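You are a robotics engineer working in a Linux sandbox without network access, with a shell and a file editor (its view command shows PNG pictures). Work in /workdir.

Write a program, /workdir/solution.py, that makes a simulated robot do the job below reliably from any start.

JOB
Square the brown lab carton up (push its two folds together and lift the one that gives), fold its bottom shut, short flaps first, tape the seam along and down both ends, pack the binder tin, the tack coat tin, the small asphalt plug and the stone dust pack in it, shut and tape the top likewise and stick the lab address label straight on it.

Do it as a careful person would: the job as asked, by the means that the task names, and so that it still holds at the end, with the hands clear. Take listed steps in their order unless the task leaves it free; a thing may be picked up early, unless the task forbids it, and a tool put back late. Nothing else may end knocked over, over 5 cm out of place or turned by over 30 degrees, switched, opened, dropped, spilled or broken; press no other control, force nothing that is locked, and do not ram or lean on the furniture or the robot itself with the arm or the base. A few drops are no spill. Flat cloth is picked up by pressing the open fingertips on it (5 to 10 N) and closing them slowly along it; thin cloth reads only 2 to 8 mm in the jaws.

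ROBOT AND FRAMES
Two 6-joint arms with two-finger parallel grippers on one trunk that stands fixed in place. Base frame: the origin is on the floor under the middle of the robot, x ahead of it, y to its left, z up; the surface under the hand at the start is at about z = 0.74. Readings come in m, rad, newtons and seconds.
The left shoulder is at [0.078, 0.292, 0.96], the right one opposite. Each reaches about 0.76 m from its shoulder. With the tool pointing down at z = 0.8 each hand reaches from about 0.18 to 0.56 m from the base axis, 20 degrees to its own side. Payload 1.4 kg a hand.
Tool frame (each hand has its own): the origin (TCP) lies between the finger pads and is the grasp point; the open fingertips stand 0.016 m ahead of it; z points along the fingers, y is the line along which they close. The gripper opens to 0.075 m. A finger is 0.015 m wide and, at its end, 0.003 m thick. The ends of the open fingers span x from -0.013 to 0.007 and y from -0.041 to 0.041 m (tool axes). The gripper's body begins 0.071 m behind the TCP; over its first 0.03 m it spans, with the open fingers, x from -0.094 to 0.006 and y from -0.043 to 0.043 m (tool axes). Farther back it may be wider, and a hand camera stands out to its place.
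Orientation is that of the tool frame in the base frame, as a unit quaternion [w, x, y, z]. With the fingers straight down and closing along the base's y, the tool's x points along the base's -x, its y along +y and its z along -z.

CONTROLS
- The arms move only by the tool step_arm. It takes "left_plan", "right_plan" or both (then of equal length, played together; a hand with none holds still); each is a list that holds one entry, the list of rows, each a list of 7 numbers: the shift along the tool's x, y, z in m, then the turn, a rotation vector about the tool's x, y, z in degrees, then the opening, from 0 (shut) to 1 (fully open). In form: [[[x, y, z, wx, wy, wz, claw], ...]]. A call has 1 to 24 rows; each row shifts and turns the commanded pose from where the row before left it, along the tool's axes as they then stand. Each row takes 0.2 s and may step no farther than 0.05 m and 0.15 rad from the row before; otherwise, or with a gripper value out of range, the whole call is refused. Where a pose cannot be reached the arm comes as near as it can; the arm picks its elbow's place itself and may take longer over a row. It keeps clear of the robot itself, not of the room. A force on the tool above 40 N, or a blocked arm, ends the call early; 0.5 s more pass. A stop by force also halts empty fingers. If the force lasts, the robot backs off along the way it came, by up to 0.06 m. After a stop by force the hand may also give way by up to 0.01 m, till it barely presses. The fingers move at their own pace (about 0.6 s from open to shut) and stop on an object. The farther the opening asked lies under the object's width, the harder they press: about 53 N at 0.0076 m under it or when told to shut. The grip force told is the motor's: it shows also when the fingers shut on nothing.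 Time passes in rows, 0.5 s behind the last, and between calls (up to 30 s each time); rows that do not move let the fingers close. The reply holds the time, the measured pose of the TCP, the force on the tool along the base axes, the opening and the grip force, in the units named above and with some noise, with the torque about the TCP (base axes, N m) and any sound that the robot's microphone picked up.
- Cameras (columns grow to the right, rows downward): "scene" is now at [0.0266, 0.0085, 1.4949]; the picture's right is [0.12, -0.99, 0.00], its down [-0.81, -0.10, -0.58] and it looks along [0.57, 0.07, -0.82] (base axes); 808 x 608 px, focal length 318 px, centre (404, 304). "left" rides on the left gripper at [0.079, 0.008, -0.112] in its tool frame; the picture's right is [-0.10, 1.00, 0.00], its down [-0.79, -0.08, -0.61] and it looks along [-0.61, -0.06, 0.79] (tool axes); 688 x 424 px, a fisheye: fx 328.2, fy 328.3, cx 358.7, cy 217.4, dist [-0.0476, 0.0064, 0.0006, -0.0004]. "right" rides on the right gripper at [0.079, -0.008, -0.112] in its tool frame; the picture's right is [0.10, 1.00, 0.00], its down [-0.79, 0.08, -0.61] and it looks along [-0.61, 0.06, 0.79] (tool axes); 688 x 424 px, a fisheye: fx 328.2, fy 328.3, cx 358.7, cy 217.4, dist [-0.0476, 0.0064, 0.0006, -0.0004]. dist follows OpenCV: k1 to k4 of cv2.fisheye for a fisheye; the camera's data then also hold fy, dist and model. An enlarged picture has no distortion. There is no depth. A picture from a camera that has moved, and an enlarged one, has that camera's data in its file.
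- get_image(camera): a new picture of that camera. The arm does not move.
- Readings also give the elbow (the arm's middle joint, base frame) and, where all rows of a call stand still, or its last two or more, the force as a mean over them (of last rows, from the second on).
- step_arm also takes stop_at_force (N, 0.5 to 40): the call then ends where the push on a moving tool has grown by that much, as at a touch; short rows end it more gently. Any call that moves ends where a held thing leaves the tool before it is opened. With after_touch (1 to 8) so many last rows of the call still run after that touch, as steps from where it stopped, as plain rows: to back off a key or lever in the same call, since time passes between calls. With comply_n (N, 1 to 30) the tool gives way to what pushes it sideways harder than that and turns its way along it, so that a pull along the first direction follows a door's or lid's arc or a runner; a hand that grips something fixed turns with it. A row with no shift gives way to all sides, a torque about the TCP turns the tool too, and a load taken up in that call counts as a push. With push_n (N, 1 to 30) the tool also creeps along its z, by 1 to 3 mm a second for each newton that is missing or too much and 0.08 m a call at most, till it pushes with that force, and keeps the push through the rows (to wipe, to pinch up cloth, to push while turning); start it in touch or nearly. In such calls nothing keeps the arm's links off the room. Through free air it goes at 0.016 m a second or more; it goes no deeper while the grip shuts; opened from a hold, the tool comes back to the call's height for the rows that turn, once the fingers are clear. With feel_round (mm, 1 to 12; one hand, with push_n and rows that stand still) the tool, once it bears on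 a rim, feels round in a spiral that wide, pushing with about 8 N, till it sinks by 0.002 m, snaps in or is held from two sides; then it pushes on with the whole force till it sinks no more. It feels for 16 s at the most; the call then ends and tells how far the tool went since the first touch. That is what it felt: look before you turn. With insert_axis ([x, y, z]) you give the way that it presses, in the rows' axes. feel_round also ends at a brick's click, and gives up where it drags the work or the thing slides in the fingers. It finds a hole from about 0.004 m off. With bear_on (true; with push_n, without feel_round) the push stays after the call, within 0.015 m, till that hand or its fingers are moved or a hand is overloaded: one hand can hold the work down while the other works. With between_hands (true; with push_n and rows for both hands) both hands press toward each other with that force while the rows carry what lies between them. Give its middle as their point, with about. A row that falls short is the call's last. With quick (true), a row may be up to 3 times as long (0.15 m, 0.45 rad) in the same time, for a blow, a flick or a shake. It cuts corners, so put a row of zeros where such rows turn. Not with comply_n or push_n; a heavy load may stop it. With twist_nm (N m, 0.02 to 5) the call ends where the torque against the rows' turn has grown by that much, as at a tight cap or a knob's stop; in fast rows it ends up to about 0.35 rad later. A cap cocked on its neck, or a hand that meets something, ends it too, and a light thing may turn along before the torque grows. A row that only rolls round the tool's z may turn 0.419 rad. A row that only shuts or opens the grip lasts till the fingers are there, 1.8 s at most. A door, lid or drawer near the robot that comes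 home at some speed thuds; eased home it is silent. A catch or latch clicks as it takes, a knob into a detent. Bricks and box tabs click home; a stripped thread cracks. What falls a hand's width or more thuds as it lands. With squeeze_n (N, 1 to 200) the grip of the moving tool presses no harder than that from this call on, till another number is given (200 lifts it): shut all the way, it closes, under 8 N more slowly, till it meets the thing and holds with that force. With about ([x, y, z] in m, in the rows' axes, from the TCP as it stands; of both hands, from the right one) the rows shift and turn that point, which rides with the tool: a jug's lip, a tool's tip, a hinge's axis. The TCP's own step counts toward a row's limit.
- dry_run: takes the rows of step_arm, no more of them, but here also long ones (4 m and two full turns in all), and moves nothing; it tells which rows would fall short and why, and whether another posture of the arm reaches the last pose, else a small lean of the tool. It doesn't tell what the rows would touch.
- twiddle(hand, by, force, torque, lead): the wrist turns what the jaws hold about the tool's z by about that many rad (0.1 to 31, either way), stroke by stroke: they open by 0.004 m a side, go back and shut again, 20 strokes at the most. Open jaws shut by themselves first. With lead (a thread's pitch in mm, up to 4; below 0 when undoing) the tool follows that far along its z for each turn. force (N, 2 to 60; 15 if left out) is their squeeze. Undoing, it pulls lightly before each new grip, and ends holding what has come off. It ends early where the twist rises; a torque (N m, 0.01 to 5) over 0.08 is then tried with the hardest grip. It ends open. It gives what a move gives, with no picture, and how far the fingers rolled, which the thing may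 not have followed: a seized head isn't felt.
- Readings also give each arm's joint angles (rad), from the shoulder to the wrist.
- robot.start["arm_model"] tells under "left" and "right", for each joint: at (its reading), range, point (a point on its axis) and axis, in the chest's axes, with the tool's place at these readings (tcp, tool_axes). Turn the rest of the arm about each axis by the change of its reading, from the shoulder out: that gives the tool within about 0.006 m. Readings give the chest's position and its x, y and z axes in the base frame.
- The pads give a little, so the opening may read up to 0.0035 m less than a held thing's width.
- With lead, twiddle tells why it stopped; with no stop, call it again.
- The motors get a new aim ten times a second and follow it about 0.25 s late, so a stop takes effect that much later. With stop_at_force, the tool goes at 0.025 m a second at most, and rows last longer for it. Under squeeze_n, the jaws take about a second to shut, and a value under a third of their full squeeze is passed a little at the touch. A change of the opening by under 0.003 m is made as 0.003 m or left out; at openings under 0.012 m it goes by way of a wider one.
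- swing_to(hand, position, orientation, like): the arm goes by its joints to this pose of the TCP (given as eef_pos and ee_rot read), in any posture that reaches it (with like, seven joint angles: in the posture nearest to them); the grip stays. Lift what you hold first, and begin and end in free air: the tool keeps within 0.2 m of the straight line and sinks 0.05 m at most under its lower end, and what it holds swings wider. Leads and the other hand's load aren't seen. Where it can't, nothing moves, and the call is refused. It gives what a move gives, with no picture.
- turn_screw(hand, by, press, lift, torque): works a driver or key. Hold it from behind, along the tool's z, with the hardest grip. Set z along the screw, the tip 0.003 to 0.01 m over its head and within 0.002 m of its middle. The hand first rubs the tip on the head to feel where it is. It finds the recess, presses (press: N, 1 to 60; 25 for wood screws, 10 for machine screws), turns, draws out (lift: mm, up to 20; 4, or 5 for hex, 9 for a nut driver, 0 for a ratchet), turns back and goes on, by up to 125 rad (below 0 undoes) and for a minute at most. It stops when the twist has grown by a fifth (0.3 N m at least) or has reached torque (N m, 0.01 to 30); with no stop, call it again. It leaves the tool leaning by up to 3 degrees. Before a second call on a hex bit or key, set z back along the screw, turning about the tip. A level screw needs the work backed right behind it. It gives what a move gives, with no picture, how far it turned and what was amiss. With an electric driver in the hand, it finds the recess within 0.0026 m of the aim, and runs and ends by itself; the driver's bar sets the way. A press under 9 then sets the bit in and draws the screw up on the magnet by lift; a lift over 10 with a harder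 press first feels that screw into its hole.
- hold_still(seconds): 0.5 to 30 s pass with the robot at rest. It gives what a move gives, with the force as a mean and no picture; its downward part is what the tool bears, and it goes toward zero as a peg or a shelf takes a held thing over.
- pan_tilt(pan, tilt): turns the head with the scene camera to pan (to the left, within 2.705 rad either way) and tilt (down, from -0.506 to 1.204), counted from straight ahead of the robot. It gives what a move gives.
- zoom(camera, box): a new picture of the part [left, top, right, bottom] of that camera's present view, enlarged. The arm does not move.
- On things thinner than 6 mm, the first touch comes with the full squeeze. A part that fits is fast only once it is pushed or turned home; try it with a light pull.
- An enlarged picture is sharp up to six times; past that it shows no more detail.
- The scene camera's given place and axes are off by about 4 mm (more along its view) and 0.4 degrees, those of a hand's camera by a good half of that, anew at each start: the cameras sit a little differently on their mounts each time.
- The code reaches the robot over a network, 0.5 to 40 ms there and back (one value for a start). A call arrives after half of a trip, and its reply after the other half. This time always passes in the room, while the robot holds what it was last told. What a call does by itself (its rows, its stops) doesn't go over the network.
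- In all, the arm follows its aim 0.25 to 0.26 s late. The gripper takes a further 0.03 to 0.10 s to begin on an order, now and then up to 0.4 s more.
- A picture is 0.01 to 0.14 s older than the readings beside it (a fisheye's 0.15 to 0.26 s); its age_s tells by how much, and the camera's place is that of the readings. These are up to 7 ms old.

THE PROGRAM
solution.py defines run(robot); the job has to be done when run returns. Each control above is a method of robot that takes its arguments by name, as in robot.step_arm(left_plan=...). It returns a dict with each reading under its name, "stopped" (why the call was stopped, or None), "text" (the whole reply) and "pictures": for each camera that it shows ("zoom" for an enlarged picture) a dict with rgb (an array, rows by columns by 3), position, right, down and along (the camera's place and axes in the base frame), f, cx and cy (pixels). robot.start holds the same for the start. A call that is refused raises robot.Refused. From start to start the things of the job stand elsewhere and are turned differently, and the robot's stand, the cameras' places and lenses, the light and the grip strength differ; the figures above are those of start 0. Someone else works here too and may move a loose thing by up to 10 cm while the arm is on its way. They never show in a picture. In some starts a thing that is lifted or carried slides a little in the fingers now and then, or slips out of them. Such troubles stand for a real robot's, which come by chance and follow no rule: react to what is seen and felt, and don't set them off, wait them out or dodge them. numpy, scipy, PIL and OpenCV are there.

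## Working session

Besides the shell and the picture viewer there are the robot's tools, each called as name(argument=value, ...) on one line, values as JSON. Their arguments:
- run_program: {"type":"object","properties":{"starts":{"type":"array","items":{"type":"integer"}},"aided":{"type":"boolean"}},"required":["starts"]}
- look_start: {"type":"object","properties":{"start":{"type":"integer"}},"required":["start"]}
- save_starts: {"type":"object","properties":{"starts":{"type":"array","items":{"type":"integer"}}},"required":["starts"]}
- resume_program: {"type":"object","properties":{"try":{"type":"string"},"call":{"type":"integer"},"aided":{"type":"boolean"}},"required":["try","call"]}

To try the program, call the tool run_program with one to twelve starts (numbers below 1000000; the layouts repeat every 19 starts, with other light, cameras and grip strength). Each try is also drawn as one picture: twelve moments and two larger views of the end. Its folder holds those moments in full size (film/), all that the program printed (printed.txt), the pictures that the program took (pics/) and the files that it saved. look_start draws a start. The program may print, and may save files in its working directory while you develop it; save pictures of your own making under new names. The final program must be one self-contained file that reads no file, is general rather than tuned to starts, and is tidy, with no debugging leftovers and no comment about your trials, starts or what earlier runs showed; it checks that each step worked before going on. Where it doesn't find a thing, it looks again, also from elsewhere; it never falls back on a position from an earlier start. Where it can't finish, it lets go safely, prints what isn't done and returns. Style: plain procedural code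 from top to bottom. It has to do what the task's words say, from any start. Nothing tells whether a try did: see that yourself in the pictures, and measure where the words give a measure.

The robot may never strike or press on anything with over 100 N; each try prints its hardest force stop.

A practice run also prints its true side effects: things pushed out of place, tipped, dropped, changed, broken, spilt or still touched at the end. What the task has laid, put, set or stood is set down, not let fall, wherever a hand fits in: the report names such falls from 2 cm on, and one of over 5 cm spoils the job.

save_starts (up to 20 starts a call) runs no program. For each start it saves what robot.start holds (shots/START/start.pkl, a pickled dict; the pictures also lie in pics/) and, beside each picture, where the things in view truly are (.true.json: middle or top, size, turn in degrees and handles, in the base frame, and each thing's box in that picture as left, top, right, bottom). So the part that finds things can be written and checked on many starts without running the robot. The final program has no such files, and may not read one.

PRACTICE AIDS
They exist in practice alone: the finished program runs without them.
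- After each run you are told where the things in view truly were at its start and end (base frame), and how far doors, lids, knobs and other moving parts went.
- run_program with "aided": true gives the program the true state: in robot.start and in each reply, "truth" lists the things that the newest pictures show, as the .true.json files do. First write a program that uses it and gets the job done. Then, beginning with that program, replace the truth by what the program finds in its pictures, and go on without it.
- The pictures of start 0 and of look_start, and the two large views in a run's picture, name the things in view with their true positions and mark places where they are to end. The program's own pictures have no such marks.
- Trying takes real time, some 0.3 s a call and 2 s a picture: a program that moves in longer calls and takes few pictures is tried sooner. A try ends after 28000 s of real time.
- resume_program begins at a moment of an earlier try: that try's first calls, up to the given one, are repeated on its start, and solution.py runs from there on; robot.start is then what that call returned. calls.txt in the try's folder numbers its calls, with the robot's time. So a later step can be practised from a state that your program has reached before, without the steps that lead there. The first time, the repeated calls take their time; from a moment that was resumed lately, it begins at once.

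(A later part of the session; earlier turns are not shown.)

run_program(starts=[0], aided=true)

```text
start 0: the program ran to its end; ended at 15 s after 106 calls; force stops 0; side effects: none; picture: runs/106_start0/film.png
truly, at the start (base frame, m): binder tin middle [0.656, -0.006, 0.758], turned -77.0 degrees; brown lab carton inside top [0.402, 0.124, 0.828], turned -85.0 degrees; tack coat tin middle [0.732, -0.351, 0.758], turned 88.0 degrees; small asphalt plug middle [0.761, -0.268, 0.759], turned -18.0 degrees; stone dust pack middle [0.672, 0.183, 0.757], turned 155.0 degrees; lab address label middle [0.392, 0.354, 0.815], turned -53.0 degrees; brown lab carton left bottom flap middle [0.353, 0.16, 0.749], turned to 0.0 degrees (shut 90.0, open 0.0); brown lab carton front bottom flap middle [0.353, 0.12, 0.742], turned to 0.0 degrees (shut 90.0, open 0.0); brown lab carton left wall middle [0.443, 0.167, 0.749], turned to 2.0 degrees (shut 90.0, open 0.0); label feeder middle [0.413, 0.369, 0.777], turned -53.0 degrees; brown lab carton back bottom flap middle [0.367, -0.05, 0.752], turned to 0.0 degrees (shut 90.0, open 0.0); brown lab carton left top flap middle [0.533, 0.175, 0.749], turned to 0.0 degrees (shut 90.0, open 0.0); brown lab carton front top flap middle [0.54, 0.135, 0.742], turned to 0.0 degrees (shut 90.0, open 0.0); red tape gun middle [0.498, -0.247, 0.769], turned 6.0 degrees; brown lab carton back wall middle [0.46, -0.042, 0.752], turned to 178.0 degrees (shut 90.0, open 0.0); brown lab carton right bottom flap middle [0.374, -0.089, 0.745], turned to -0.0 degrees (shut 90.0, open 0.0)
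truly, at the end (base frame, m): binder tin middle [0.656, -0.006, 0.758], turned -77.0 degrees; brown lab carton inside top [0.402, 0.124, 0.828], turned -85.0 degrees; tack coat tin middle [0.732, -0.351, 0.758], turned 88.0 degrees; small asphalt plug middle [0.761, -0.268, 0.759], turned -18.0 degrees; stone dust pack middle [0.672, 0.183, 0.757], turned 155.0 degrees; lab address label middle [0.392, 0.354, 0.815], turned -53.0 degrees; label feeder middle [0.413, 0.369, 0.777], turned -53.0 degrees
truly, parts that move: brown lab carton left bottom flap turns from 90 (shut) to 0 (open) degrees: 0 at the start, 0 to 0 on the way, 0 at the end; brown lab carton front bottom flap turns from 90 (shut) to 0 (open) degrees: 0 at the start, 0 to 0 on the way, 0 at the end; brown lab carton left wall turns from 90 (shut) to 0 (open) degrees: 2 at the start, 2 to 2 on the way, 2 at the end; brown lab carton back bottom flap turns from 90 (shut) to 0 (open) degrees: 0 at the start, 0 to 0 on the way, 0 at the end; brown lab carton left top flap turns from 90 (shut) to 0 (open) degrees: 0 at the start, 0 to 0 on the way, 0 at the end; brown lab carton front top flap turns from 90 (shut) to 0 (open) degrees: 0 at the start, 0 to 0 on the way, 0 at the end; brown lab carton back wall turns from 90 (shut) to 0 (open) degrees: 178 at the start, 178 to 178 on the way, 178 at the end; brown lab carton right bottom flap turns from 90 (shut) to 0 (open) degrees: -0 at the start, -0 to -0 on the way, -0 at the end

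l 0.1 20 15 row 13 gap 10 cam body
l 0.1 20 25 row 12 gap 10 cam body
l 0.1 20 35 row 13 gap 9 cam body
l 0.1 45 -12 row 13 gap 11 f body
l 0.1 45 0 none
l 0.1 45 15 row 11 gap 13 cam body
l 0.1 45 25 row 11 gap 13 cam body
l 0.1 45 35 row 12 gap 11 cam body
l 0.3 -45 -12 row 12 gap 13 f body
l 0.3 -45 0 none
l 0.3 -45 15 row 17 gap 1 cam body
l 0.3 -45 25 row 18 gap -1 cam body
l 0.3 -45 35 row 1 gap 33 cam body
l 0.3 -20 -12 none
l 0.3 -20 0 none
l 0.3 -20 15 row 14 gap 8 cam body
l 0.3 -20 25 row 14 gap 6 cam body
l 0.3 -20 35 row 16 gap 3 cam body
l 0.3 0 -12 none
l 0.3 0 0 none
l 0.3 0 15 row 11 gap 14 cam body
l 0.3 0 25 row 12 gap 11 cam body
l 0.3 0 35 row 13 gap 8 cam body
l 0.3 20 -12 none
l 0.3 20 0 none
l 0.3 20 15 row 13 gap 10 cam body
l 0.3 20 25 row 12 gap 10 cam body
l 0.3 20 35 row 13 gap 9 cam body
l 0.3 45 -12 row 13 gap 11 f body
l 0.3 45 0 none
l 0.3 45 15 row 12 gap 11 cam body
l 0.3 45 25 row 12 gap 11 cam body
l 0.3 45 35 row 12 gap 11 cam body
r -0.25 -45 -12 row 13 gap 11 f body
r -0.25 -45 0 none
r -0.25 -45 15 row 12 gap 11 cam body
r -0.25 -45 25 row 12 gap 11 cam body
r -0.25 -45 35 row 12 gap 11 cam body
r -0.25 -20 -12 none
r -0.25 -20 0 none
r -0.25 -20 15 row 13 gap 10 cam body
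r -0.25 -20 25 row 12 gap 10 cam body
r -0.25 -20 35 row 13 gap 9 cam body
r -0.25 0 -12 none
r -0.25 0 0 none
r -0.25 0 15 row 11 gap 14 cam body
r -0.25 0 25 row 12 gap 11 cam body
r -0.25 0 35 row 13 gap 8 cam body
r -0.25 20 -12 none
r -0.25 20 0 none
r -0.25 20 15 row 14 gap 8 cam body
r -0.25 20 25 row 14 gap 6 cam body
r -0.25 20 35 row 16 gap 3 cam body
r -0.25 45 -12 row 12 gap 13 f body
r -0.25 45 0 none
r -0.25 45 15 row 17 gap 1 cam body
r -0.25 45 25 row 18 gap -1 cam body
r -0.25 45 35 row 1 gap 33 cam body
r -0.35 -45 -12 row 13 gap 11 f body
r -0.35 -45 0 none
r -0.35 -45 15 row 12 gap 11 cam body
r -0.35 -45 25 row 12 gap 11 cam body
r -0.35 -45 35 row 12 gap 11 cam body
r -0.35 -20 -12 none
r -0.35 -20 0 none
r -0.35 -20 15 row 14 gap 8 cam body
r -0.35 -20 25 row 12 gap 10 cam body
r -0.35 -20 35 row 13 gap 9 cam body
r -0.35 0 -12 none
r -0.35 0 0 none
r -0.35 0 15 row 11 gap 14 cam body
r -0.35 0 25 row 12 gap 11 cam body
r -0.35 0 35 row 13 gap 8 cam body
r -0.35 20 -12 none
r -0.35 20 0 none
r -0.35 20 15 row 14 gap 8 cam body
r -0.35 20 25 row 14 gap 6 cam body
r -0.35 20 35 row 16 gap 3 cam body
r -0.35 45 -12 row 12 gap 13 f body
r -0.35 45 0 none
r -0.35 45 15 row 22 gap -7 cam body
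r -0.35 45 25 none
r -0.35 45 35 none
```

```bash
cd /workdir; dev/build.sh; ls src; wc -l src/*; cmp solution.py /tmp/solution_105.py; cat src/50_calibrate.py
```

```text
2338 solution.py
10_base.py
20_shapes.py
24_room.py
26_motion.py
30_pictures.py
40_finding.py
50_calibrate.py
60_handling.py
65_squaring.py
70_turning.py
75_closing.py
80_packing.py
85_label.py
90_run.py
   222 src/10_base.py
   137 src/20_shapes.py
   128 src/24_room.py
   170 src/26_motion.py
   183 src/30_pictures.py
   239 src/40_finding.py
   139 src/50_calibrate.py
   237 src/60_handling.py
   156 src/65_squaring.py
   130 src/70_turning.py
   216 src/75_closing.py
   168 src/80_packing.py
   154 src/85_label.py
    59 src/90_run.py
  2338 total
# ---------------------------------------------------------------- calibration

# how far off the scene camera, an arm with its camera, and the sheet's first fit may be
SCENE_SPREAD = np.array([0.005] * 3 + [0.007] * 3)
ARM_SPREAD = np.array([0.015, 0.015, 0.015, 0.06, 0.03, 0.06, 0.015, 0.008, 0.005] + [0.002] * 3 + [0.004] * 3)
SHEET_SPREAD = np.array([0.03, 0.03, 3.0, 0.3])
PRINT_STEP = 0.001


def brightness(picture):
    return picture.rgb.astype(np.float32).mean(-1)


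def sheet_edges(picture, sheet):
    """Lines of sight, in the camera's axes, to the sheet's edges; each with the edge's axis and side."""
    light, offsets = brightness(picture), np.arange(-40, 41) * 0.0005
    sights, sides = [], []
    for axis, sense in product((1, 2), (-1, 1)):
        out, along = sense * sheet.R[:, axis], sheet.half[3 - axis] * sheet.R[:, 3 - axis]
        rim = sheet.centre + sheet.half[axis] * out + np.linspace(-0.9, 0.9, 12)[:, None] * along
        for point, profile in zip(rim, sample(picture, light, rim[:, None] + offsets[:, None] * out)):
            step = np.convolve(profile, np.r_[-np.ones(8), 0, np.ones(8)], "valid")
            k = step.argmax()
            if 0 < k < len(step) - 1 and profile.min() > 0:
                a, b, c = step[k - 1:k + 2]
                edge = point + (offsets[k + 8] + 0.0005 * (a - c) / (2 * (a + c - 2 * b) - 1e-9)) * out
                sights.append(picture.R.T @ (edge - picture.position))
                sides.append((axis, sense))
    return np.array(sights), np.array(sides)


def print_marks(picture, sheet, margin):
    """Features of the print, found in a square view of the sheet: their places on it and their looks."""
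    across, up = (np.arange(-h - margin, h + margin, PRINT_STEP) for h in sheet.half[1:])
    flat = sample(picture, brightness(picture), sheet.centre + up[:, None, None] * sheet.R[:, 2] + across[:, None] * sheet.R[:, 1])
    keys, looks = cv2.SIFT_create(contrastThreshold=0.02).detectAndCompute(np.uint8(cv2.GaussianBlur(flat, (0, 0), 0.8)), None)
    return np.reshape([key.pt for key in keys], (-1, 2)) * PRINT_STEP + [across[0], up[0]], looks


def sightings(picture, sheet, known):
    """Which known features a hand's picture shows, and at which pixels."""
    places, looks = print_marks(picture, sheet, 0.06)
    matches = cv2.BFMatcher(crossCheck=True).match(known[1], looks) if len(places) else []
    pairs = np.array([(a.queryIdx, a.trainIdx) for a in matches if apart(known[0][a.queryIdx], places[a.trainIdx]) < 0.08])
    if len(pairs) >= 20:
        fitting = cv2.findHomography(known[0][pairs[:, 0]], places[pairs[:, 1]], cv2.RANSAC, 0.0015)[1]
        pairs = pairs[fitting.ravel() > 0]
    if len(pairs) < 20:
        return None
    return pairs[:, 0], project(picture, sheet.centre + places[pairs[:, 1]] @ sheet.R[:, 1:].T)


def softened(misses):
    """Misses, a row each, with those far above 1 weighed down."""
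    return (misses / (1 + (misses ** 2).sum(1, keepdims=True)) ** 0.35).ravel()


def solve_errors(reference, pictures):
    """The errors of the scene camera and of both arms that make all pictures agree on the instruction
    sheet, and the sheet's place. Also gives the cameras of the pictures that then fit."""
    spread = np.r_[SCENE_SPREAD, ARM_SPREAD, ARM_SPREAD, SHEET_SPREAD]
    poster = S.things["poster"]
    sheet = shape("poster", poster)[0]
    edges, sides = sheet_edges(reference, sheet)
    known = print_marks(reference, sheet, -0.003)
    sights = (sheet.centre + known[0] @ sheet.R[:, 1:].T - reference.position) @ reference.R
    seen = [(picture, *found) for picture in pictures if (found := sightings(picture, sheet, known))]

    def unpack(numbers):
        n = numbers * spread
        return ({"scene": n[:6], "left": n[6:21], "right": n[21:36]},
                changed(poster, at=poster.at + n[36:38], yaw=poster.yaw + n[38], lean=POSTER_LEAN + n[39]))

    def misses(numbers):
        errors, fitted = unpack(numbers)
        head, plane = corrected(reference, errors), shape("poster", fitted)[0]
        points, rim = (meet(head, ways @ head.R.T, plane.centre, plane.R[:, 0]) for ways in (sights, edges))
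        beyond = ((rim - plane.centre) @ plane.R)[np.arange(len(rim)), sides[:, 0]] * sides[:, 1] - plane.half[sides[:, 0]]
        return beyond, [project(corrected(picture, errors), points[found]) - pixels for picture, found, pixels in seen]

    def residuals(numbers, slack):
        beyond, images = misses(numbers)
        return np.concatenate([numbers, softened(beyond[:, None] / (0.0005 * slack)),
                               *(softened(miss / (3 * slack)) * 9 / len(miss) ** 0.5 for miss in images)])

    numbers = np.zeros(len(spread))
    for slack in (8, 1):
        numbers = least_squares(residuals, numbers, args=(slack,), max_nfev=15).x
    return (*unpack(numbers), [picture.camera for (picture, _, _), miss in zip(seen, misses(numbers)[1])
                               if np.median(np.hypot(*miss.T)) < 4])


def viewpoints(hand, target, facing, near, far):
    """Poses with plenty of room from which a hand's camera sees a point from about a direction."""
    lens, sight = LENS + 0.008 * SIDE[hand] * Y, unit([-0.45, -0.05 * SIDE[hand], 0.89])
    chance, world = np.random.default_rng(0), obstacles()
    for _ in range(1500):
        away = unit(facing + 0.6 * chance.normal(size=3))
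        R = axes(unit(cross(away, chance.normal(size=3))), -away) @ axes(unit(cross(sight, Y)), sight).T
        pose = target + chance.uniform(near, far) * away - R @ lens, R
        if away @ facing > 0.6 and room(hand, pose, world) > 0.045:
            yield pose


def varied(hand, poses, count):
    """Some of the poses, as unlike each other as can be, ordered for short ways."""
    angles = np.array([inverse(hand, pose) for pose in poses])
    unlike = np.linalg.norm(angles[:, None] - angles, axis=-1)
    chosen = [int(angles[:, 5].argmin())]
    while len(chosen) < count:
        chosen.append(int(unlike[chosen].min(0).argmax()))
    order = chosen[:1]
    for _ in chosen[1:]:
        order.append(min((k for k in chosen if k not in order), key=lambda k: unlike[order[-1], k], default=order[-1]))
    return [poses[k] for k in order]


def calibrate():
    """The hands truly lie some degrees off their readings. Both look at the instruction sheet from
    many postures, and the errors are fitted that bring them in line with the scene camera."""
    sheet = shape("poster", S.things["poster"])[0]
    reference, pictures, stops = close_up(sheet.centre, 0.205), [], {}
    for hand, side in SIDE.items():
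        poses = [pose for pose in viewpoints(hand, sheet.centre, unit(0.5 * side * Y - sheet.R[:, 0]), 0.25, 0.45)
                 if (arm_cloud(hand, pose)[0][:, 1] * side).min() > 0.04]
        stops[hand] = varied(hand, poses, 10)
    for left, right in zip(*stops.values()):
        travel({"left": left, "right": right})
        wait(0.5)
        pictures += [photo(hand) for hand in SIDE]
    park()
    errors, poster, fitting = solve_errors(reference, pictures)
    if min(fitting.count(hand) for hand in SIDE) < 6:
        raise Trouble("the hands' cameras did not see the instruction sheet well enough")
    S.error, S.things["poster"], S.overview = errors, poster, corrected(S.overview, errors)
    for hand in SIDE:
        S.aim[hand] = true_pose(hand, inverse(hand, S.sent[hand]), errors[hand])
```

```bash
cd /workdir; cat src/80_packing.py
```

```text
# ---------------------------------------------------------------- packing

SLOTS = {"binder tin": (1, None), PACK: (-1, None),  # two stacks that the short flaps can swing past:
         "tack coat tin": (1, "binder tin"), "small asphalt plug": (-1, PACK)}  # the side, and what lies under
SNUG = 0.008


def item_width(name):
    return 2 * ITEMS[name][1][1]


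def item_grasps(hand, name, item, pitches=(0, 15, 25, 35, 43, 50, 55, 60)):
    """Ways to grip a thing by its sides, the plainest first unless it keeps failing. A box turns into line with the fingers."""
    radial = heading(item.at - base(hand)[:2])
    along = (item.yaw - radial + 90) % 180 - 90
    offs = along + np.array([0, -180 * np.sign(along), 12, -12]) if name == PACK else (0, 30, -30, 60, -60, 90, -90)
    for off, pitch in product(np.roll(offs, -(S.failures // 2)), pitches):
        R = tool(radial + off, pitch)
        beyond = (0.004 if name == PACK else 0.014) * np.interp(pitch, (10, 40, 55, 60), (0, 1, 1, 0.5))
        height = np.interp(pitch, (35, 55, 60), (0.012, 0.024, 0.028))
        yield tip_at(level(item.at, TABLE + height) + beyond * toward(radial + off), R)


def best_grasp(name, item, world):
    """A hand and its grasp, and the room that they have."""
    hands = sorted(SIDE, key=lambda hand: apart(base(hand), item.at))
    return roomiest([(hand, grasp) for hand in hands for grasp in item_grasps(hand, name, item)],
                    lambda option: access(*option, world, OPEN), SNUG)


def packing_grasp(name, item, world):
    """The right hand's grasp from straight above, and its room. The robot keeps its fingers well off its body."""
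    def measures(grasp):
        yield from access("right", grasp, world, OPEN)
        yield gaps(stacked(BODY), arm_cloud("right", command("right", grasp), OPEN)[0]).min() - 0.018
    return roomiest(item_grasps("right", name, item, [0]), measures, 2 * SNUG)


def take_item(hand, name, grasp):
    take(hand, name, grasp, OPEN, item_width(name), 1.2, 18)
    lift(hand)


def drag_item(name):
    """With a fingertip on its top, slide a thing to where it can be gripped. Tells whether there was room for that."""
    item, world = S.things[name], obstacles([name])
    hand = nearer_hand(item.at)
    radial, top = heading(item.at - base(hand)[:2]), TABLE + 2 * ITEMS[name][1][2]
    crowded = min(0.002, spacing(name, item) - SNUG - 0.002)

    def finger(at, beyond, R):
        return tip_at(level(at, top) + beyond * toward(radial), R)

    def measures(option):
        way, *style = option
        for share in (0, 1, 0.25, 0.5, 0.75):
            yield from access(hand, finger(item.at + share * way, *style), world, 0.0)
            yield spacing(name, changed(item, at=item.at + share * way)) - crowded
        yield best_grasp(name, changed(item, at=item.at + way), world)[1]

    ways = [length * toward(radial + 180 + turn)[:2] for length, turn in product((0.06, 0.1, 0.15), (0, 30, -30, 60, -60, 90, -90))]
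    slants = [tool(radial, pitch, roll) for pitch, roll in product((32, 38, 20), (90, -90, 110, -110))]  # a flatter tip slips
    (way, *style), free = roomiest(product(ways, (0.006, -0.002, -0.009, -0.015), slants), measures, 0.005)
    if free < 0:
        return False
    travel({hand: above(finger(item.at, *style), HOVER)}, 0.0)
    start = finger(spot(hand, name).at, *style)
    move({hand: [moved(start, 0.012 * Z)]})
    settle({hand: moved(start, 0.012 * Z)}, 0.002)
    move({hand: [pushing(hand, moved(start, share * level(way, 0)), -6 * Z) for share in (0, 0.5, 1.15)]}, 0.005)
    note(name, changed(item, at=item.at + way))
    move({hand: [moved(start, level(way, 0.01)), above(moved(start, level(way, 0)), HOVER)]}, 0.015)
    return True


def move_item(name, spots, suits):
    """Carry a thing to the first free spot that suits."""
    for _ in range(3):
        item, world = S.things[name], obstacles([name])
        (hand, grasp), free = best_grasp(name, item, world)
        if free > 0.004 or not drag_item(name):
            break
        locate(name)
    else:
        raise Trouble(f"the {name} does not slide")
    if free < -0.005:
        raise Trouble(f"the {name} is out of reach")

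    def measures(target):
        yield spacing(name, target) - 0.025
        yield from access(hand, carried(grasp, item, target), world, OPEN)
        yield suits(target)

    swing = heading(item.at - base(hand)[:2])
    target = choose((SimpleNamespace(at=spot, yaw=item.yaw + heading(spot - base(hand)[:2]) - swing + turn)
                     for spot, turn in product(np.array(spots), (0, 30, -30, 60, -60))),
                    measures, f"put the {name} down", SNUG)
    take_item(hand, name, grasp)
    put_down(hand, target)


def keep_in_reach(name):
    """Move a thing aside if the carton is going to stand too close in front of it."""
    standing = changed(work_places(S.things["carton"])[0], stance="upright")
    worlds = [obstacles([name, "table"], carton=changed(standing, at=standing.at + (0.015, dy))) for dy in (-0.025, 0.025)]

    def suits(item):
        clear = gaps(stacked(shape("carton", standing)), skin(shape(name, item))).min() - 0.05
        return min(clear, *(best_grasp(name, item, world)[1] for world in worlds))

    if suits(locate(name)) < 0.004 and -0.3 < S.things[name].at[1] < 0.2:
        spots = product(np.arange(0.5, 0.66, 0.05), np.r_[-0.55:-0.36:0.06, 0.16:0.5:0.06])
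        move_item(name, sorted(spots, key=lambda spot: apart(spot, S.things[name].at)), suits)


def way_in(name):
    """The hand's poses from over the carton down to a thing's place in it, leaning away from the long wall."""
    (centre, u, v), (side, under), half = frame(), SLOTS[name], ITEMS[name][1]
    lean, across = (15, 0.038) if side > 0 else (7, 0.032)  # the wrist's housing has to clear the far flap
    R = rot(u, side * lean) @ tool(heading(u) + 180)
    rest = BOARD + 0.002 + (2 * ITEMS[under][1][2] if under else 0) + half[2] + half[1] * sin(lean)
    return [tip_at(level(centre + side * share * across * v, TABLE + height) + 0.006 * R[:, 2], R)
            for share, height in ((0.53, 0.245), (0.66, 0.17), (0.9, 0.115), (1, rest + 0.035), (1, rest))]


def gone_in(name):
    """Whether a thing has left the fingers over the carton and is not to be seen beside it."""
    centre, u, v = frame()
    way = level(S.things[name].at - centre[:2], 0) if name in S.things else np.zeros(3)
    if abs(way @ u) > LONG / 2 or abs(way @ v) > SHORT / 2:
        return False
    S.things.pop(name, None)
    if thing := seen_from_head(name, search(name, S.overview)):
        note(name, thing)
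    return not thing


def pack(name):
    """The right hand takes a thing from straight above; one that lies too far for that is brought nearer first."""
    bring_carton(work_places)
    if gone_in(name):
        return
    for needed in (0.01, 0.005, 0.003):
        item, world = locate(name), obstacles([name, "table"])
        grasp, free = packing_grasp(name, item, world)
        if free > needed:
            break
        spots = product(np.arange(max(0.24, S.table[0] + 0.05), 0.53, 0.03), np.r_[-0.5:-0.33:0.04, 0.055:0.2:0.015])
        move_item(name, sorted(spots, key=lambda spot: abs(apart(spot, base("right")) - 0.4) + 0.1 * apart(spot, item.at)),
                  lambda target: packing_grasp(name, target, world)[1] / 2)
    else:
        raise Trouble(f"the {name} can't be taken from above")
    carton = see_carton()
    take_item("right", name, grasp)
    over, *down, goal = way_in(name)
    travel({"right": over})
    check_load("right")
    for stop in down:
        move({"right": [stop]}, 0.012)
        settle({"right": stop}, 0.002)
    lower("right", goal, item_width(name) + 0.008)
    move({"right": down[-1:]}, 0.006)
    move({"right": [*down[-2::-1], over]}, 0.015)
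    park()
    if apart(see_carton().at, carton.at) > 0.02:
        raise Trouble("the carton has moved under the hand")
```

```bash
cd /workdir; cat src/60_handling.py
```

```text
# ---------------------------------------------------------------- taking and putting down

HOVER = 0.07


def carried(grasp, thing, target):
    """The hand's pose when the thing that it grasps has got to a target."""
    turn = rot(Z, target.yaw - thing.yaw)
    return level(target.at, 0) + turn @ (grasp[0] - level(thing.at, 0)), turn @ grasp[1]


def above(pose, height):
    return moved(pose, height * (Z - pose[1][:, 2]) / 2)


def access(hand, pose, world, opening):
    """The room at a pose and above it. A nearly stretched arm counts as cramped, since it moves and feels poorly."""
    stops = pose, eased(hand, above(pose, HOVER))
    bends = (inverse(hand, (p - S.error[hand][6:9], R))[2] - FORE_BEND for p, R in stops)
    yield from (np.interp(bend, (0, 0.3, 0.34, 0.6, 1.6), (-0.02, 0, 0.005, 0.008, 0.04)) for bend in bends)
    yield from (room(hand, stop, world, opening) for stop in stops)


def choose(options, measure, what, enough=0.012, least=0.0):
    option, free = roomiest(options, measure, enough)
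    if free < least:
        raise Trouble(f"there is no room to {what}")
    return option


def spot(hand, name):
    """Check with the hand's camera that a thing is still in its place; gives that place more exactly."""
    known = S.things[name]
    wait(0.5)
    picture = photo(hand)
    if seen := refine(name, picture, known):
        if name in ITEMS:  # a slanting view tells their distance poorly
            sight = unit(level(seen.at, LOOKS[name].z) - picture.position)
            away = unit(sight[:2])
            seen.at -= ramp(-sight[2], 0.7, 0.45) * np.clip((seen.at - known.at[:2]) @ away, -0.035, 0.035) * away
        turn = (seen.yaw - known.yaw + 90) % 180 - 90
        if apart(note(name, changed(seen, yaw=known.yaw + turn)).at, known.at) < 0.025 and abs(turn) < 20:
            return S.things[name]
    raise Trouble(f"the {name} is no longer where it was")


def fasten(hand, name, grasp, weight, centre):
    """From now on the thing goes with the hand."""
    (p, R), thing = grasp, S.things.pop(name)
    S.held[hand] = SimpleNamespace(name=name, thing=thing, grasp=grasp, width=width(hand), weight=weight,
                                   centre=R.T @ (centre - p), skin=(skin(shape(name, thing)) - p) @ R)


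def check_load(hand):
    load = S.held[hand]
    if load and abs(width(hand) - load.width) > 0.006:
        S.held[hand], S.things[load.name] = None, changed(load.thing, at=pose(hand)[0][:2])
        raise Trouble(f"the {load.name} slipped out of the fingers")


def take(hand, name, grasp, opening, size, weight, squeeze):
    travel({hand: above(grasp, HOVER)}, opening)
    known, seen = S.things[name], spot(hand, name)
    grasp = carried(grasp, known, seen)
    move({hand: [above(grasp, 0.04)]}, 0.012)
    settle({hand: above(grasp, 0.04)}, 0.002)
    shift(hand, grasp[0] - above(grasp, 0.04)[0], 0.006)
    settle({hand: grasp})
    grip(hand, 0.0, squeeze_n=squeeze)
    wait(0.8)
    if abs(width(hand) - size) > 0.006:
        grip(hand, opening)
        raise Trouble(f"the {name} was not gripped")
    fasten(hand, name, grasp, weight, level(seen.at, grasp[0][2]) + 0.01 * toward(seen.yaw) * (name == "gun"))
    S.held[hand].opening = opening


def lift(hand):
    move({hand: [above(S.held[hand].grasp, 0.04)]}, 0.006)
    check_load(hand)


def lower(hand, goal, opening):
    """Set the load down and let go of it."""
    check_load(hand)
    move({hand: [moved(goal, 0.012 * Z)]})
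    if S.held[hand].name in ITEMS:  # the gun may hang nose down and touch the table early
        settle({hand: moved(goal, 0.012 * Z)}, 0.002)
    shift(hand, -0.015 * Z, 0.004)
    check_load(hand)
    S.held[hand].weight = 0.0
    play({hand: [S.aim[hand]] * 2})
    grip(hand, opening)
    S.held[hand] = None


def put_down(hand, target):
    load = S.held[hand]
    goal = carried(load.grasp, load.thing, target)
    travel({hand: above(goal, 0.04)})
    lower(hand, goal, load.opening)
    S.things[load.name] = target
    move({hand: [above(S.aim[hand], HOVER)]}, 0.015)


def withdraw():
    """Back out of whatever the hands were doing, and put back what they hold."""
    for hand in sorted(SIDE, key=lambda hand: bool(S.held[hand])):
        here, world = pose(hand), obstacles()
        free = room(hand, here, world)
        if free < 0.02 and apart(here[0], PARK[hand][0]) > 0.05:
            ways = (0.08 * Z, -0.08 * here[1][:, 2], 0.05 * (Z + SIDE[hand] * Y), 0.06 * SIDE[hand] * Y)
            out, _ = roomiest([eased(hand, moved(here, way)) for way in ways],
                              lambda end: (room(hand, between(here, end, s / 6), world) - free for s in range(2, 7)), -0.003)
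            move({hand: [here, out]})
        if S.held[OTHER[hand]]:
            park(hand)
    for hand, load in S.held.items():
        if load and load.name != "label":
            check_load(hand)
            put_down(hand, load.thing)
    park()


def let_go():
    """At the very end: what a hand still holds is set down where it is, and the arms go clear."""
    for hand, load in S.held.items():
        if load and load.name != "label":
            with suppress(Trouble):
                move({hand: [(level(S.aim[hand][0], load.grasp[0][2] - 0.005), S.aim[hand][1])]}, 0.005, stop_at_force=15)
            S.held[hand] = None
            grip(hand, OPEN)
            shift(hand, HOVER * Z)
    park()


# ---------------------------------------------------------------- the tape gun's places

GUN_OPENING = 0.05
TAPING_GRIP = np.array([-0.055, -0.018, 0.003])


def moving_grasps(gun):
    """By the handle, with the camera toward its end."""
    return [(level(gun.at, GUN_Z) + rot(Z, gun.yaw) @ [along, -0.018, 0.003], tool(gun.yaw, pitch))
            for pitch, along in product((0, 12, -12), (-0.075, -0.06))]


def taping_grasp(gun):
    """By the handle, with the camera toward the roller."""
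    return level(gun.at, GUN_Z) + rot(Z, gun.yaw) @ TAPING_GRIP, tool(gun.yaw - 180)


def regauge_gun(on_table=False):
    """The gun may slide and swivel in the fingers; the dark ring on its roll tells the hand's camera how it lies
    in them. While it is still flat on the table, its depth in the fingers is fitted in place of the swivel."""
    load, picture, (p, R) = S.held["right"], photo("right"), pose("right")
    if on_table:
        load.grasp = load.grasp[0], load.grasp[1] @ turned(rotvec(load.grasp[1].T @ R) * Y)
    spokes, radii = np.array([toward(angle) for angle in range(110, 251, 4)]), np.arange(0.02, 0.052, 0.0001)
    red = cv2.GaussianBlur(picture.rgb[..., 0].astype(np.float32), (0, 0), 0.8)

    def grasp(n):
        turn = load.grasp[1] @ rot(Y, 0 if on_table else n[2] / 0.0016)
        return load.grasp[0] + turn @ [n[0], n[1], n[2] * on_table], turn

    def ring(n):
        turn, flat = R @ grasp(n)[1].T, rot(Z, load.thing.yaw)
        return p + turn @ (level(load.thing.at, GUN_Z) + flat @ (GUN_HUB + 0.026 * Z) - grasp(n)[0]), turn @ flat

    def misses(n):
        centre, face = ring(n)
        return np.linalg.norm(meet(picture, sights, centre, face[:, 2]) - centre, axis=1) - GUN_RING

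    numbers = np.zeros(3)
    for _ in range(2):
        centre, face = ring(numbers)
        points = centre + (radii[:, None] * spokes[:, None]) @ face.T
        values = sample(picture, red, points)
        dips = np.minimum(values[:, :-50], values[:, 50:]) / (values[:, 25:-25] + 10)
        sights = (points[np.arange(len(spokes)), 25 + dips.argmax(1)] - picture.position)[dips.max(1) > 1.3]
        fit = len(sights) > 15 and least_squares(misses, numbers, loss="soft_l1", f_scale=0.0002, x_scale=0.001)
        if not fit or np.median(np.abs(fit.fun)) > 0.0005:
            raise Trouble("the gun does not lie right in the fingers")
        numbers = fit.x
    load.grasp = grasp(numbers)


def take_gun(grasp):
    take("right", "gun", grasp, GUN_OPENING, 0.022, 4.9, 200)


def move_gun(targets, for_taping):
    """Carry the gun to the first of some places that has room."""
    gun, here = S.things["gun"], obstacles()

    def measures(option):
        target, grasp = option
        yield from access("right", grasp, here, GUN_OPENING)
        yield spacing("gun", target) - 0.02 * for_taping
        there = obstacles(gun=target)
        yield from access("right", carried(grasp, gun, target), there, GUN_OPENING)
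        if for_taping:
            yield from access("right", taping_grasp(target), there, GUN_OPENING)

    grasps = sorted(moving_grasps(gun), key=lambda grasp: -min(0.012, *access("right", grasp, here, GUN_OPENING)))
    enough = min(0.012, *access("right", grasps[0], here, GUN_OPENING)) - 0.002
    target, grasp = choose(product(targets, grasps[:3]), measures, "put the gun down", enough)
    take_gun(grasp)
    lift("right")
    if S.gun_home is None:
        S.gun_home = S.held["right"].thing
    put_down("right", target)
    if apart(locate("gun").at, target.at) > 0.025:
        raise Trouble("the gun is not where it was put")


def stage_gun():
    """Out of the carton's way, and turned so that it can be taken for taping."""
    locate("gun")
    front, _, right, _ = S.table
    stages = [SimpleNamespace(at=(base("right") + reach * toward(azimuth))[:2], yaw=azimuth + turn)
              for reach, azimuth, turn in product((0.3, 0.34, 0.38, 0.42), range(-75, 0, 8), (95, 80, 110))]
    hubs = [(stage, stage.at + (rot(Z, stage.yaw) @ GUN_HUB)[:2]) for stage in stages]
    move_gun([stage for stage, (x, y) in sorted(hubs, key=lambda pair: max(pair[1][1], -0.58))
              if x > front + 0.075 and y > right + 0.075], True)


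def return_gun():
    """The carton makes way first."""
    home = stacked(shape("gun", S.gun_home))
    bring_carton(lambda carton: [place for y in (-0.04, 0.02) for place in places(carton, work_places(carton)[0].at[0], y)
                                 if gaps(home, skin(shape("carton", place))).min() > 0.05], 0.03)
    locate("gun")
    move_gun([changed(S.gun_home, at=S.gun_home.at + (dx, dy)) for dx, dy in product((0, 0.02, -0.02), (0, -0.02, 0.02))], False)
```

```bash
cd /workdir; cat src/10_base.py src/24_room.py
```

```text
"""Square up the lab carton, tape its bottom, pack it, tape its top and label it.

Lengths are in metres, forces in newtons, joint angles in radians and all other angles in degrees.
A pose is a pair of a position and a rotation matrix. The carton's axes are u (along its seam, to
the robot's right) and v (across the seam, away from the robot).
"""
from contextlib import suppress
from itertools import islice, product, repeat
from types import SimpleNamespace

import cv2
import numpy as np
from scipy.optimize import least_squares
from scipy.spatial.distance import cdist
from scipy.spatial.transform import Rotation

X, Y, Z = np.eye(3)
TABLE = 0.74
SIDE = {"left": 1.0, "right": -1.0}
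OTHER = {"left": "right", "right": "left"}
OPEN = 0.075

S = SimpleNamespace()  # what is known of the robot and the table


class Trouble(Exception):
    """A step did not work."""


# ---------------------------------------------------------------- geometry

def unit(v):
    return np.asarray(v, float) / np.linalg.norm(v)


def cos(angle):
    return np.cos(np.radians(angle))


def sin(angle):
    return np.sin(np.radians(angle))


def cross(a, b):
    return np.array([a[1] * b[2] - a[2] * b[1], a[2] * b[0] - a[0] * b[2], a[0] * b[1] - a[1] * b[0]])


def rot(axis, angle):
    x, y, z = unit(axis)
    k = np.array([[0, -z, y], [z, 0, -x], [-y, x, 0]])
    return np.eye(3) + sin(angle) * k + (1 - cos(angle)) * k @ k


def rotvec(R):
    return Rotation.from_matrix(R).as_rotvec()


def turned(vector):
    return Rotation.from_rotvec(vector).as_matrix()


def heading(v):
    return np.degrees(np.arctan2(v[1], v[0]))


def toward(angle):
    return np.array([cos(angle), sin(angle), 0.0])


def level(p, z):
    return np.array([p[0], p[1], z])


def apart(a, b):
    """Distance in the table's plane."""
    return float(np.hypot(a[0] - b[0], a[1] - b[1]))


def between(a, b, share):
    return a[0] + (b[0] - a[0]) * share, a[1] @ turned(rotvec(a[1].T @ b[1]) * share)


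def tool(azimuth=0.0, pitch=0.0, roll=0.0, yaw=0.0):
    """Fingers down with the camera toward the robot, then pitched forward, swung left and rolled."""
    return rot(Z, azimuth) @ rot(Y, -pitch) @ np.diag([-1.0, 1, -1]) @ rot(X, -yaw) @ rot(Z, roll)


def axes(x, z):
    return np.column_stack([x, cross(z, x), z])


def leaning(inward, along, angle):
    """Fingers that point into a wall and lean along it by an angle, the camera toward the wall."""
    return axes(sin(angle) * inward - cos(angle) * along, cos(angle) * inward + sin(angle) * along)


# ---------------------------------------------------------------- the arms' kinematics

LOW = np.array([-2.583, -1.535, 0.035, -1.535, -1.535, -2.059])
HIGH = np.array([2.583, 2.059, 3.054, 1.535, 1.535, 2.059])
UPPER, FORE, FORE_BEND, WRIST, HAND, CRANK = 0.2639, 0.2522, 0.2402, 0.074, 0.1662, 0.044
STIFFNESS = np.array([80, 80, 80, 10, 10, 10.0])  # of the motors, N m per rad
GIVE = np.array([0, 0.0015, 0.0015, 0.012, 0.012, 0.012])  # between motor and link, rad per N m


def base(hand):
    return np.array([0.06, 0.3 * SIDE[hand], 0.96])


def nearer_hand(place):
    return "left" if place[1] > 0 else "right"


def chain(hand, q):
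    """The tool's pose, and a point and an axis for each joint."""
    out = np.array([np.cos(q[0]), np.sin(q[0]), 0.0])
    side = np.array([-out[1], out[0], 0.0])
    pitch = q[1] + q[2] + q[3]
    upper, fore, last, below = (out * np.sin(a) + Z * np.cos(a)
                                for a in (q[1], q[1] + q[2] - FORE_BEND, pitch, pitch + np.pi / 2))
    shoulder = base(hand) + 0.02 * out
    elbow = shoulder + UPPER * upper
    wrist = elbow + FORE * fore
    knuckle = wrist + WRIST * last
    z = last * np.cos(q[4]) + side * np.sin(q[4])
    x = below * np.cos(q[5]) + cross(z, below) * np.sin(q[5])
    return ((knuckle + HAND * z + CRANK * x, axes(x, z)),
            np.array([base(hand), shoulder, elbow, wrist, knuckle, knuckle]),
            np.array([Z, side, side, side, -below, z]))


def forward(hand, q):
    return chain(hand, q)[0]


def inverse(hand, pose):
    """Joint angles for a pose; beyond its reach the arm is left stretched."""
    p, R = pose
    x, z = R[:, 0], R[:, 2]
    knuckle = p - HAND * z - CRANK * x - base(hand)
    azimuth = np.arctan2(knuckle[1], knuckle[0])
    out = np.array([np.cos(azimuth), np.sin(azimuth), 0.0])
    yaw = np.arcsin(np.clip(z[1] * out[0] - z[0] * out[1], -1, 1))
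    pitch = (np.arctan2(z @ out, z[2]) + np.pi / 4) % (2 * np.pi) - np.pi / 4
    below = out * np.cos(pitch) - Z * np.sin(pitch)
    roll = np.arctan2(x @ cross(z, below), x @ below)
    a, b = knuckle @ out - 0.02 - WRIST * np.sin(pitch), knuckle[2] - WRIST * np.cos(pitch)
    bend = np.arccos(np.clip((a * a + b * b - UPPER ** 2 - FORE ** 2) / (2 * UPPER * FORE), -1, 1))
    shoulder = np.arctan2(a, b) - np.arctan2(FORE * np.sin(bend), UPPER + FORE * np.cos(bend))
    return np.array([azimuth, shoulder, bend + FORE_BEND, pitch - shoulder - bend - FORE_BEND, yaw, roll])


def levers(hand, q, point):
    """How a point on the hand moves with each joint, a row per joint."""
    _, origins, pivots = chain(hand, q)
    return np.cross(pivots, point - origins)


def sag(hand, q):
    """How far each link hangs off its motor under the arm's own weight."""
    (p, R), origins, pivots = chain(hand, q)
    centres = np.array([origins[1:3].mean(0), origins[2:4].mean(0), origins[4], p + R @ [-0.03, 0, -0.1]])
    carried = np.array([[1, 1, .35, .65]] * 2 + [[0, 1, .35, .65], [0, 0, .35, .65]] + [[0, 0, 0, .65]] * 2)
    moments = carried @ centres - carried.sum(1)[:, None] * origins
    return -9.81 * GIVE * (pivots[:, 0] * moments[:, 1] - pivots[:, 1] * moments[:, 0])


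def true_pose(hand, q, error):
    """Where the tool is when the motors read q, given the six joints' and the base's errors."""
    p, R = forward(hand, q + error[:6] + sag(hand, q))
    return p + error[6:9], R


def motor_angles(hand, pose):
    """What the motors must read for the tool to be truly at a pose."""
    q = inverse(hand, (pose[0] - S.error[hand][6:9], pose[1]))
    return q - S.error[hand][:6] - sag(hand, q)


def freedom(hand, pose):
    """How far the nearest joint is from its limit; below zero the pose is out of reach."""
    q = inverse(hand, (pose[0] - S.error[hand][6:9], pose[1]))
    stretch = 0.5 * (q[2] - FORE_BEND - 0.15)
    q = q - S.error[hand][:6]
    return min((q - LOW).min(), (HIGH - q).min(), stretch)


def eased(hand, pose):
    """Where the wrist can't bend far enough for a pose, the fingers' pitch gives way and their place stays."""
    p, R = pose
    for _ in range(6):
        q = inverse(hand, (p - S.error[hand][6:9], R)) - S.error[hand][:6]
        if q[3] < HIGH[3] - 0.035:
            break
        R = turned(0.65 * (q[3] - HIGH[3] + 0.04) * np.array([np.sin(q[0]), -np.cos(q[0]), 0])) @ R
    return p, R


def pushing(hand, pose, force, point=None):
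    """The aim that makes the soft arm, resting at a pose, push with a force at a point (the fingertips).
    An aim too far off would count as a blocked arm, which limits the force."""
    point = tip_of(pose) if point is None else point
    q = inverse(hand, eased(hand, pose))
    bend = levers(hand, q, point) @ force * (1 / STIFFNESS + GIVE)
    way, bias = bend @ levers(hand, q, pose[0]), command(hand, pose)[0] - pose[0]
    far = np.linalg.norm(way) + 1e-9
    return forward(hand, q + bend * min(1, np.clip(0.098 - bias @ way / far, 0.08, 0.1) / far))


def tip_of(pose):
    return pose[0] + 0.016 * pose[1][:, 2]


def tip_at(point, R, offset=(0, 0, 0)):
    """The pose that puts the fingertips, or a spot beside them in tool axes, at a point."""
    return point - R @ (np.asarray(offset) + 0.016 * Z), R


def moved(pose, shift):
    return pose[0] + shift, pose[1]


# ---------------------------------------------------------------- room for the arms

BODY = [part((-0.055, 0, 0.43), np.eye(3), (0.2, 0.45, 0.43)), part((0, 0, 0.8), np.eye(3), (0.055, 0.055, 0.8), True),
        *(part(level(base(hand), 0.8), np.eye(3), (0.06, 0.06, 0.16), True) for hand in SIDE)]
HAND_CLOUDS = {}


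def obstacles(ignore=(), **supposed):
    """All solid parts, stacked for gaps(); things can be left out, or supposed to be elsewhere."""
    things = {**S.things, **supposed}
    parts = BODY + [a for name, thing in things.items() if name not in ignore for a in shape(name, thing)]
    if "table" not in ignore:
        parts = parts + [part((0.7, 0, TABLE - 0.3), np.eye(3), (0.6, 1.0, 0.3))]
    return stacked(parts)


def arm_cloud(hand, pose, opening=None, loads=True):
    """Points on the hand and its load, the centres of balls that cover the forearm and wrist, and the joints' places."""
    opening = round(S.claw[hand] if opening is None else opening, 3)
    if opening not in HAND_CLOUDS:
        HAND_CLOUDS[opening] = np.vstack(hand_blocks(opening))
    points = HAND_CLOUDS[opening]
    if S.held[hand] and loads:
        points = np.vstack([points, S.held[hand].skin])
    _, joints, pivots = chain(hand, inverse(hand, pose))
    links = np.vstack([np.linspace(joints[2], joints[3], 8), np.linspace(joints[3], joints[4], 3)[1:], joints[4] + 0.04 * pivots[4]])
    return pose[0] + points @ pose[1].T, links, joints


def room(hand, pose, world, opening=None):
    """How far the arm stays from the obstacles and from itself; below zero also out of its reach."""
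    free = 0.4 * freedom(hand, pose)
    if free < 0:
        return free
    points, links, joints = arm_cloud(hand, pose, opening)
    bone, near = unit(joints[2] - joints[1]), points - joints[1]
    own = np.linalg.norm(near - np.clip(near @ bone, 0, UPPER)[:, None] * bone, axis=1).min() - 0.035
    around = gaps(world, np.vstack([links, points]))
    return min(free, own, around[:len(links)].min() - 0.036, around[len(links):].min())


def spacing(name, thing):
    """How far a thing would stay from the other things and the robot's body."""
    return gaps(obstacles([name, "table"]), skin(shape(name, thing), 0.03)).min()


def whole_arm(hand, aim, loads):
    """Like arm_cloud, for all links and with the berth that the robot gives them. It goes by the commanded pose."""
    points, _, (_, shoulder, elbow, wrist, knuckle, _) = arm_cloud(hand, command(hand, aim), None, loads)
    tube = rot(cross(Z, wrist - base(hand)), np.degrees(FORE_BEND)) @ unit(wrist - elbow)
    links = ((np.linspace(shoulder, elbow, 14), 0.047), ([wrist - 0.192 * tube], 0.062), ([knuckle], 0.04),
             (np.linspace(wrist - 0.17 * tube, wrist - 0.07 * tube, 6), 0.044), (np.linspace(wrist - 0.05 * tube, wrist, 3), 0.052))
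    balls = ((points, 0.01), *links)
    return np.vstack([centres for centres, _ in balls]), np.array([radius for centres, radius in balls for _ in centres])


def between_arms(aims, loads=True):
    (a, ra), (b, rb) = (whole_arm(hand, aims[hand], loads) for hand in SIDE)
    return (cdist(a, b) - ra[:, None] - rb).min()


def roomiest(options, measure, enough=0.012):
    """The first option whose measures are all large enough, or else the one whose least is largest."""
    best, most = None, -np.inf
    for option in options:
        least = np.inf
        for value in measure(option):
            least = min(least, value)
            if least <= most:
                break
        if least >= enough:
            return option, least
        if least > most:
            best, most = option, least
    return best, most


def rows_between(a, b, step, turn):
    angle = np.arccos(np.clip((np.trace(a[1].T @ b[1]) - 1) / 2, -1, 1))
    return max(1, int(np.ceil(max(np.linalg.norm(b[0] - a[0]) / step, angle / turn) - 1e-6)))


def joint_path(hand, a, b):
    start, end = inverse(hand, a), inverse(hand, b)
    probe = [forward(hand, start + (end - start) * s) for s in np.linspace(0, 1, 5)]
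    pace = 6 if S.held[hand] and S.held[hand].weight > 2 else 10
    count = 4 * max(rows_between(*pair, 0.004, 0.013) for pair in zip(probe, probe[1:])) // pace + 1
    return [forward(hand, start + (end - start) * (k + 1) / count) for k in range(count - 1)] + [b]


def route(hand, start, goal, other=None):
    """A path that keeps clear of everything, and of the other arm if its pose is given; else None."""
    world = obstacles()

    def clearance(pose):
        free = room(hand, pose, world)
        return free if other is None or free < 0 else min(free, between_arms({hand: pose, OTHER[hand]: other}))

    ends = [(end[0], clearance(end) - 0.004) for end in (start, goal)]

    def leg(a, b):
        path = joint_path(hand, a, b)
        for pose in path[len(path) // 2::-4] + path[len(path) // 2::4] + path:
            if clearance(pose) < min(0.02, *(free + 0.2 * np.linalg.norm(pose[0] - p) for p, free in ends)):
                return None
        return path

    def exits(end):
        shifts = (0.06 * Z, -0.07 * end[1][:, 2], 0.14 * Z, 0.08 * (Z + SIDE[hand] * Y), 0.1 * SIDE[hand] * Y)
        return [end] + [out for shift in shifts if leg(end, out := eased(hand, moved(end, shift)))]

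    if direct := leg(start, goal):
        return direct
    outs, ins = exits(start), exits(goal)
    for a, b in sorted(product(range(len(outs)), range(len(ins))), key=sum)[1:]:
        if middle := leg(outs[a], ins[b]):
            return (joint_path(hand, start, outs[a]) if a else []) + middle + (joint_path(hand, ins[b], goal) if b else [])
    chance, centre = np.random.default_rng(0), (inverse(hand, start) + inverse(hand, goal)) / 2
    for k in range(400):
        via = forward(hand, np.clip(centre + chance.normal(size=6) * (0.25 + k / 400), LOW + 0.15, HIGH - 0.15))
        if clearance(via) > 0.03:
            first = next((joint_path(hand, start, a) + path for a in outs if (path := leg(a, via))), None)
            last = first and next((path + joint_path(hand, b, goal) for b in ins if (path := leg(via, b))), None)
            if last:
                return first + last
    return None
```

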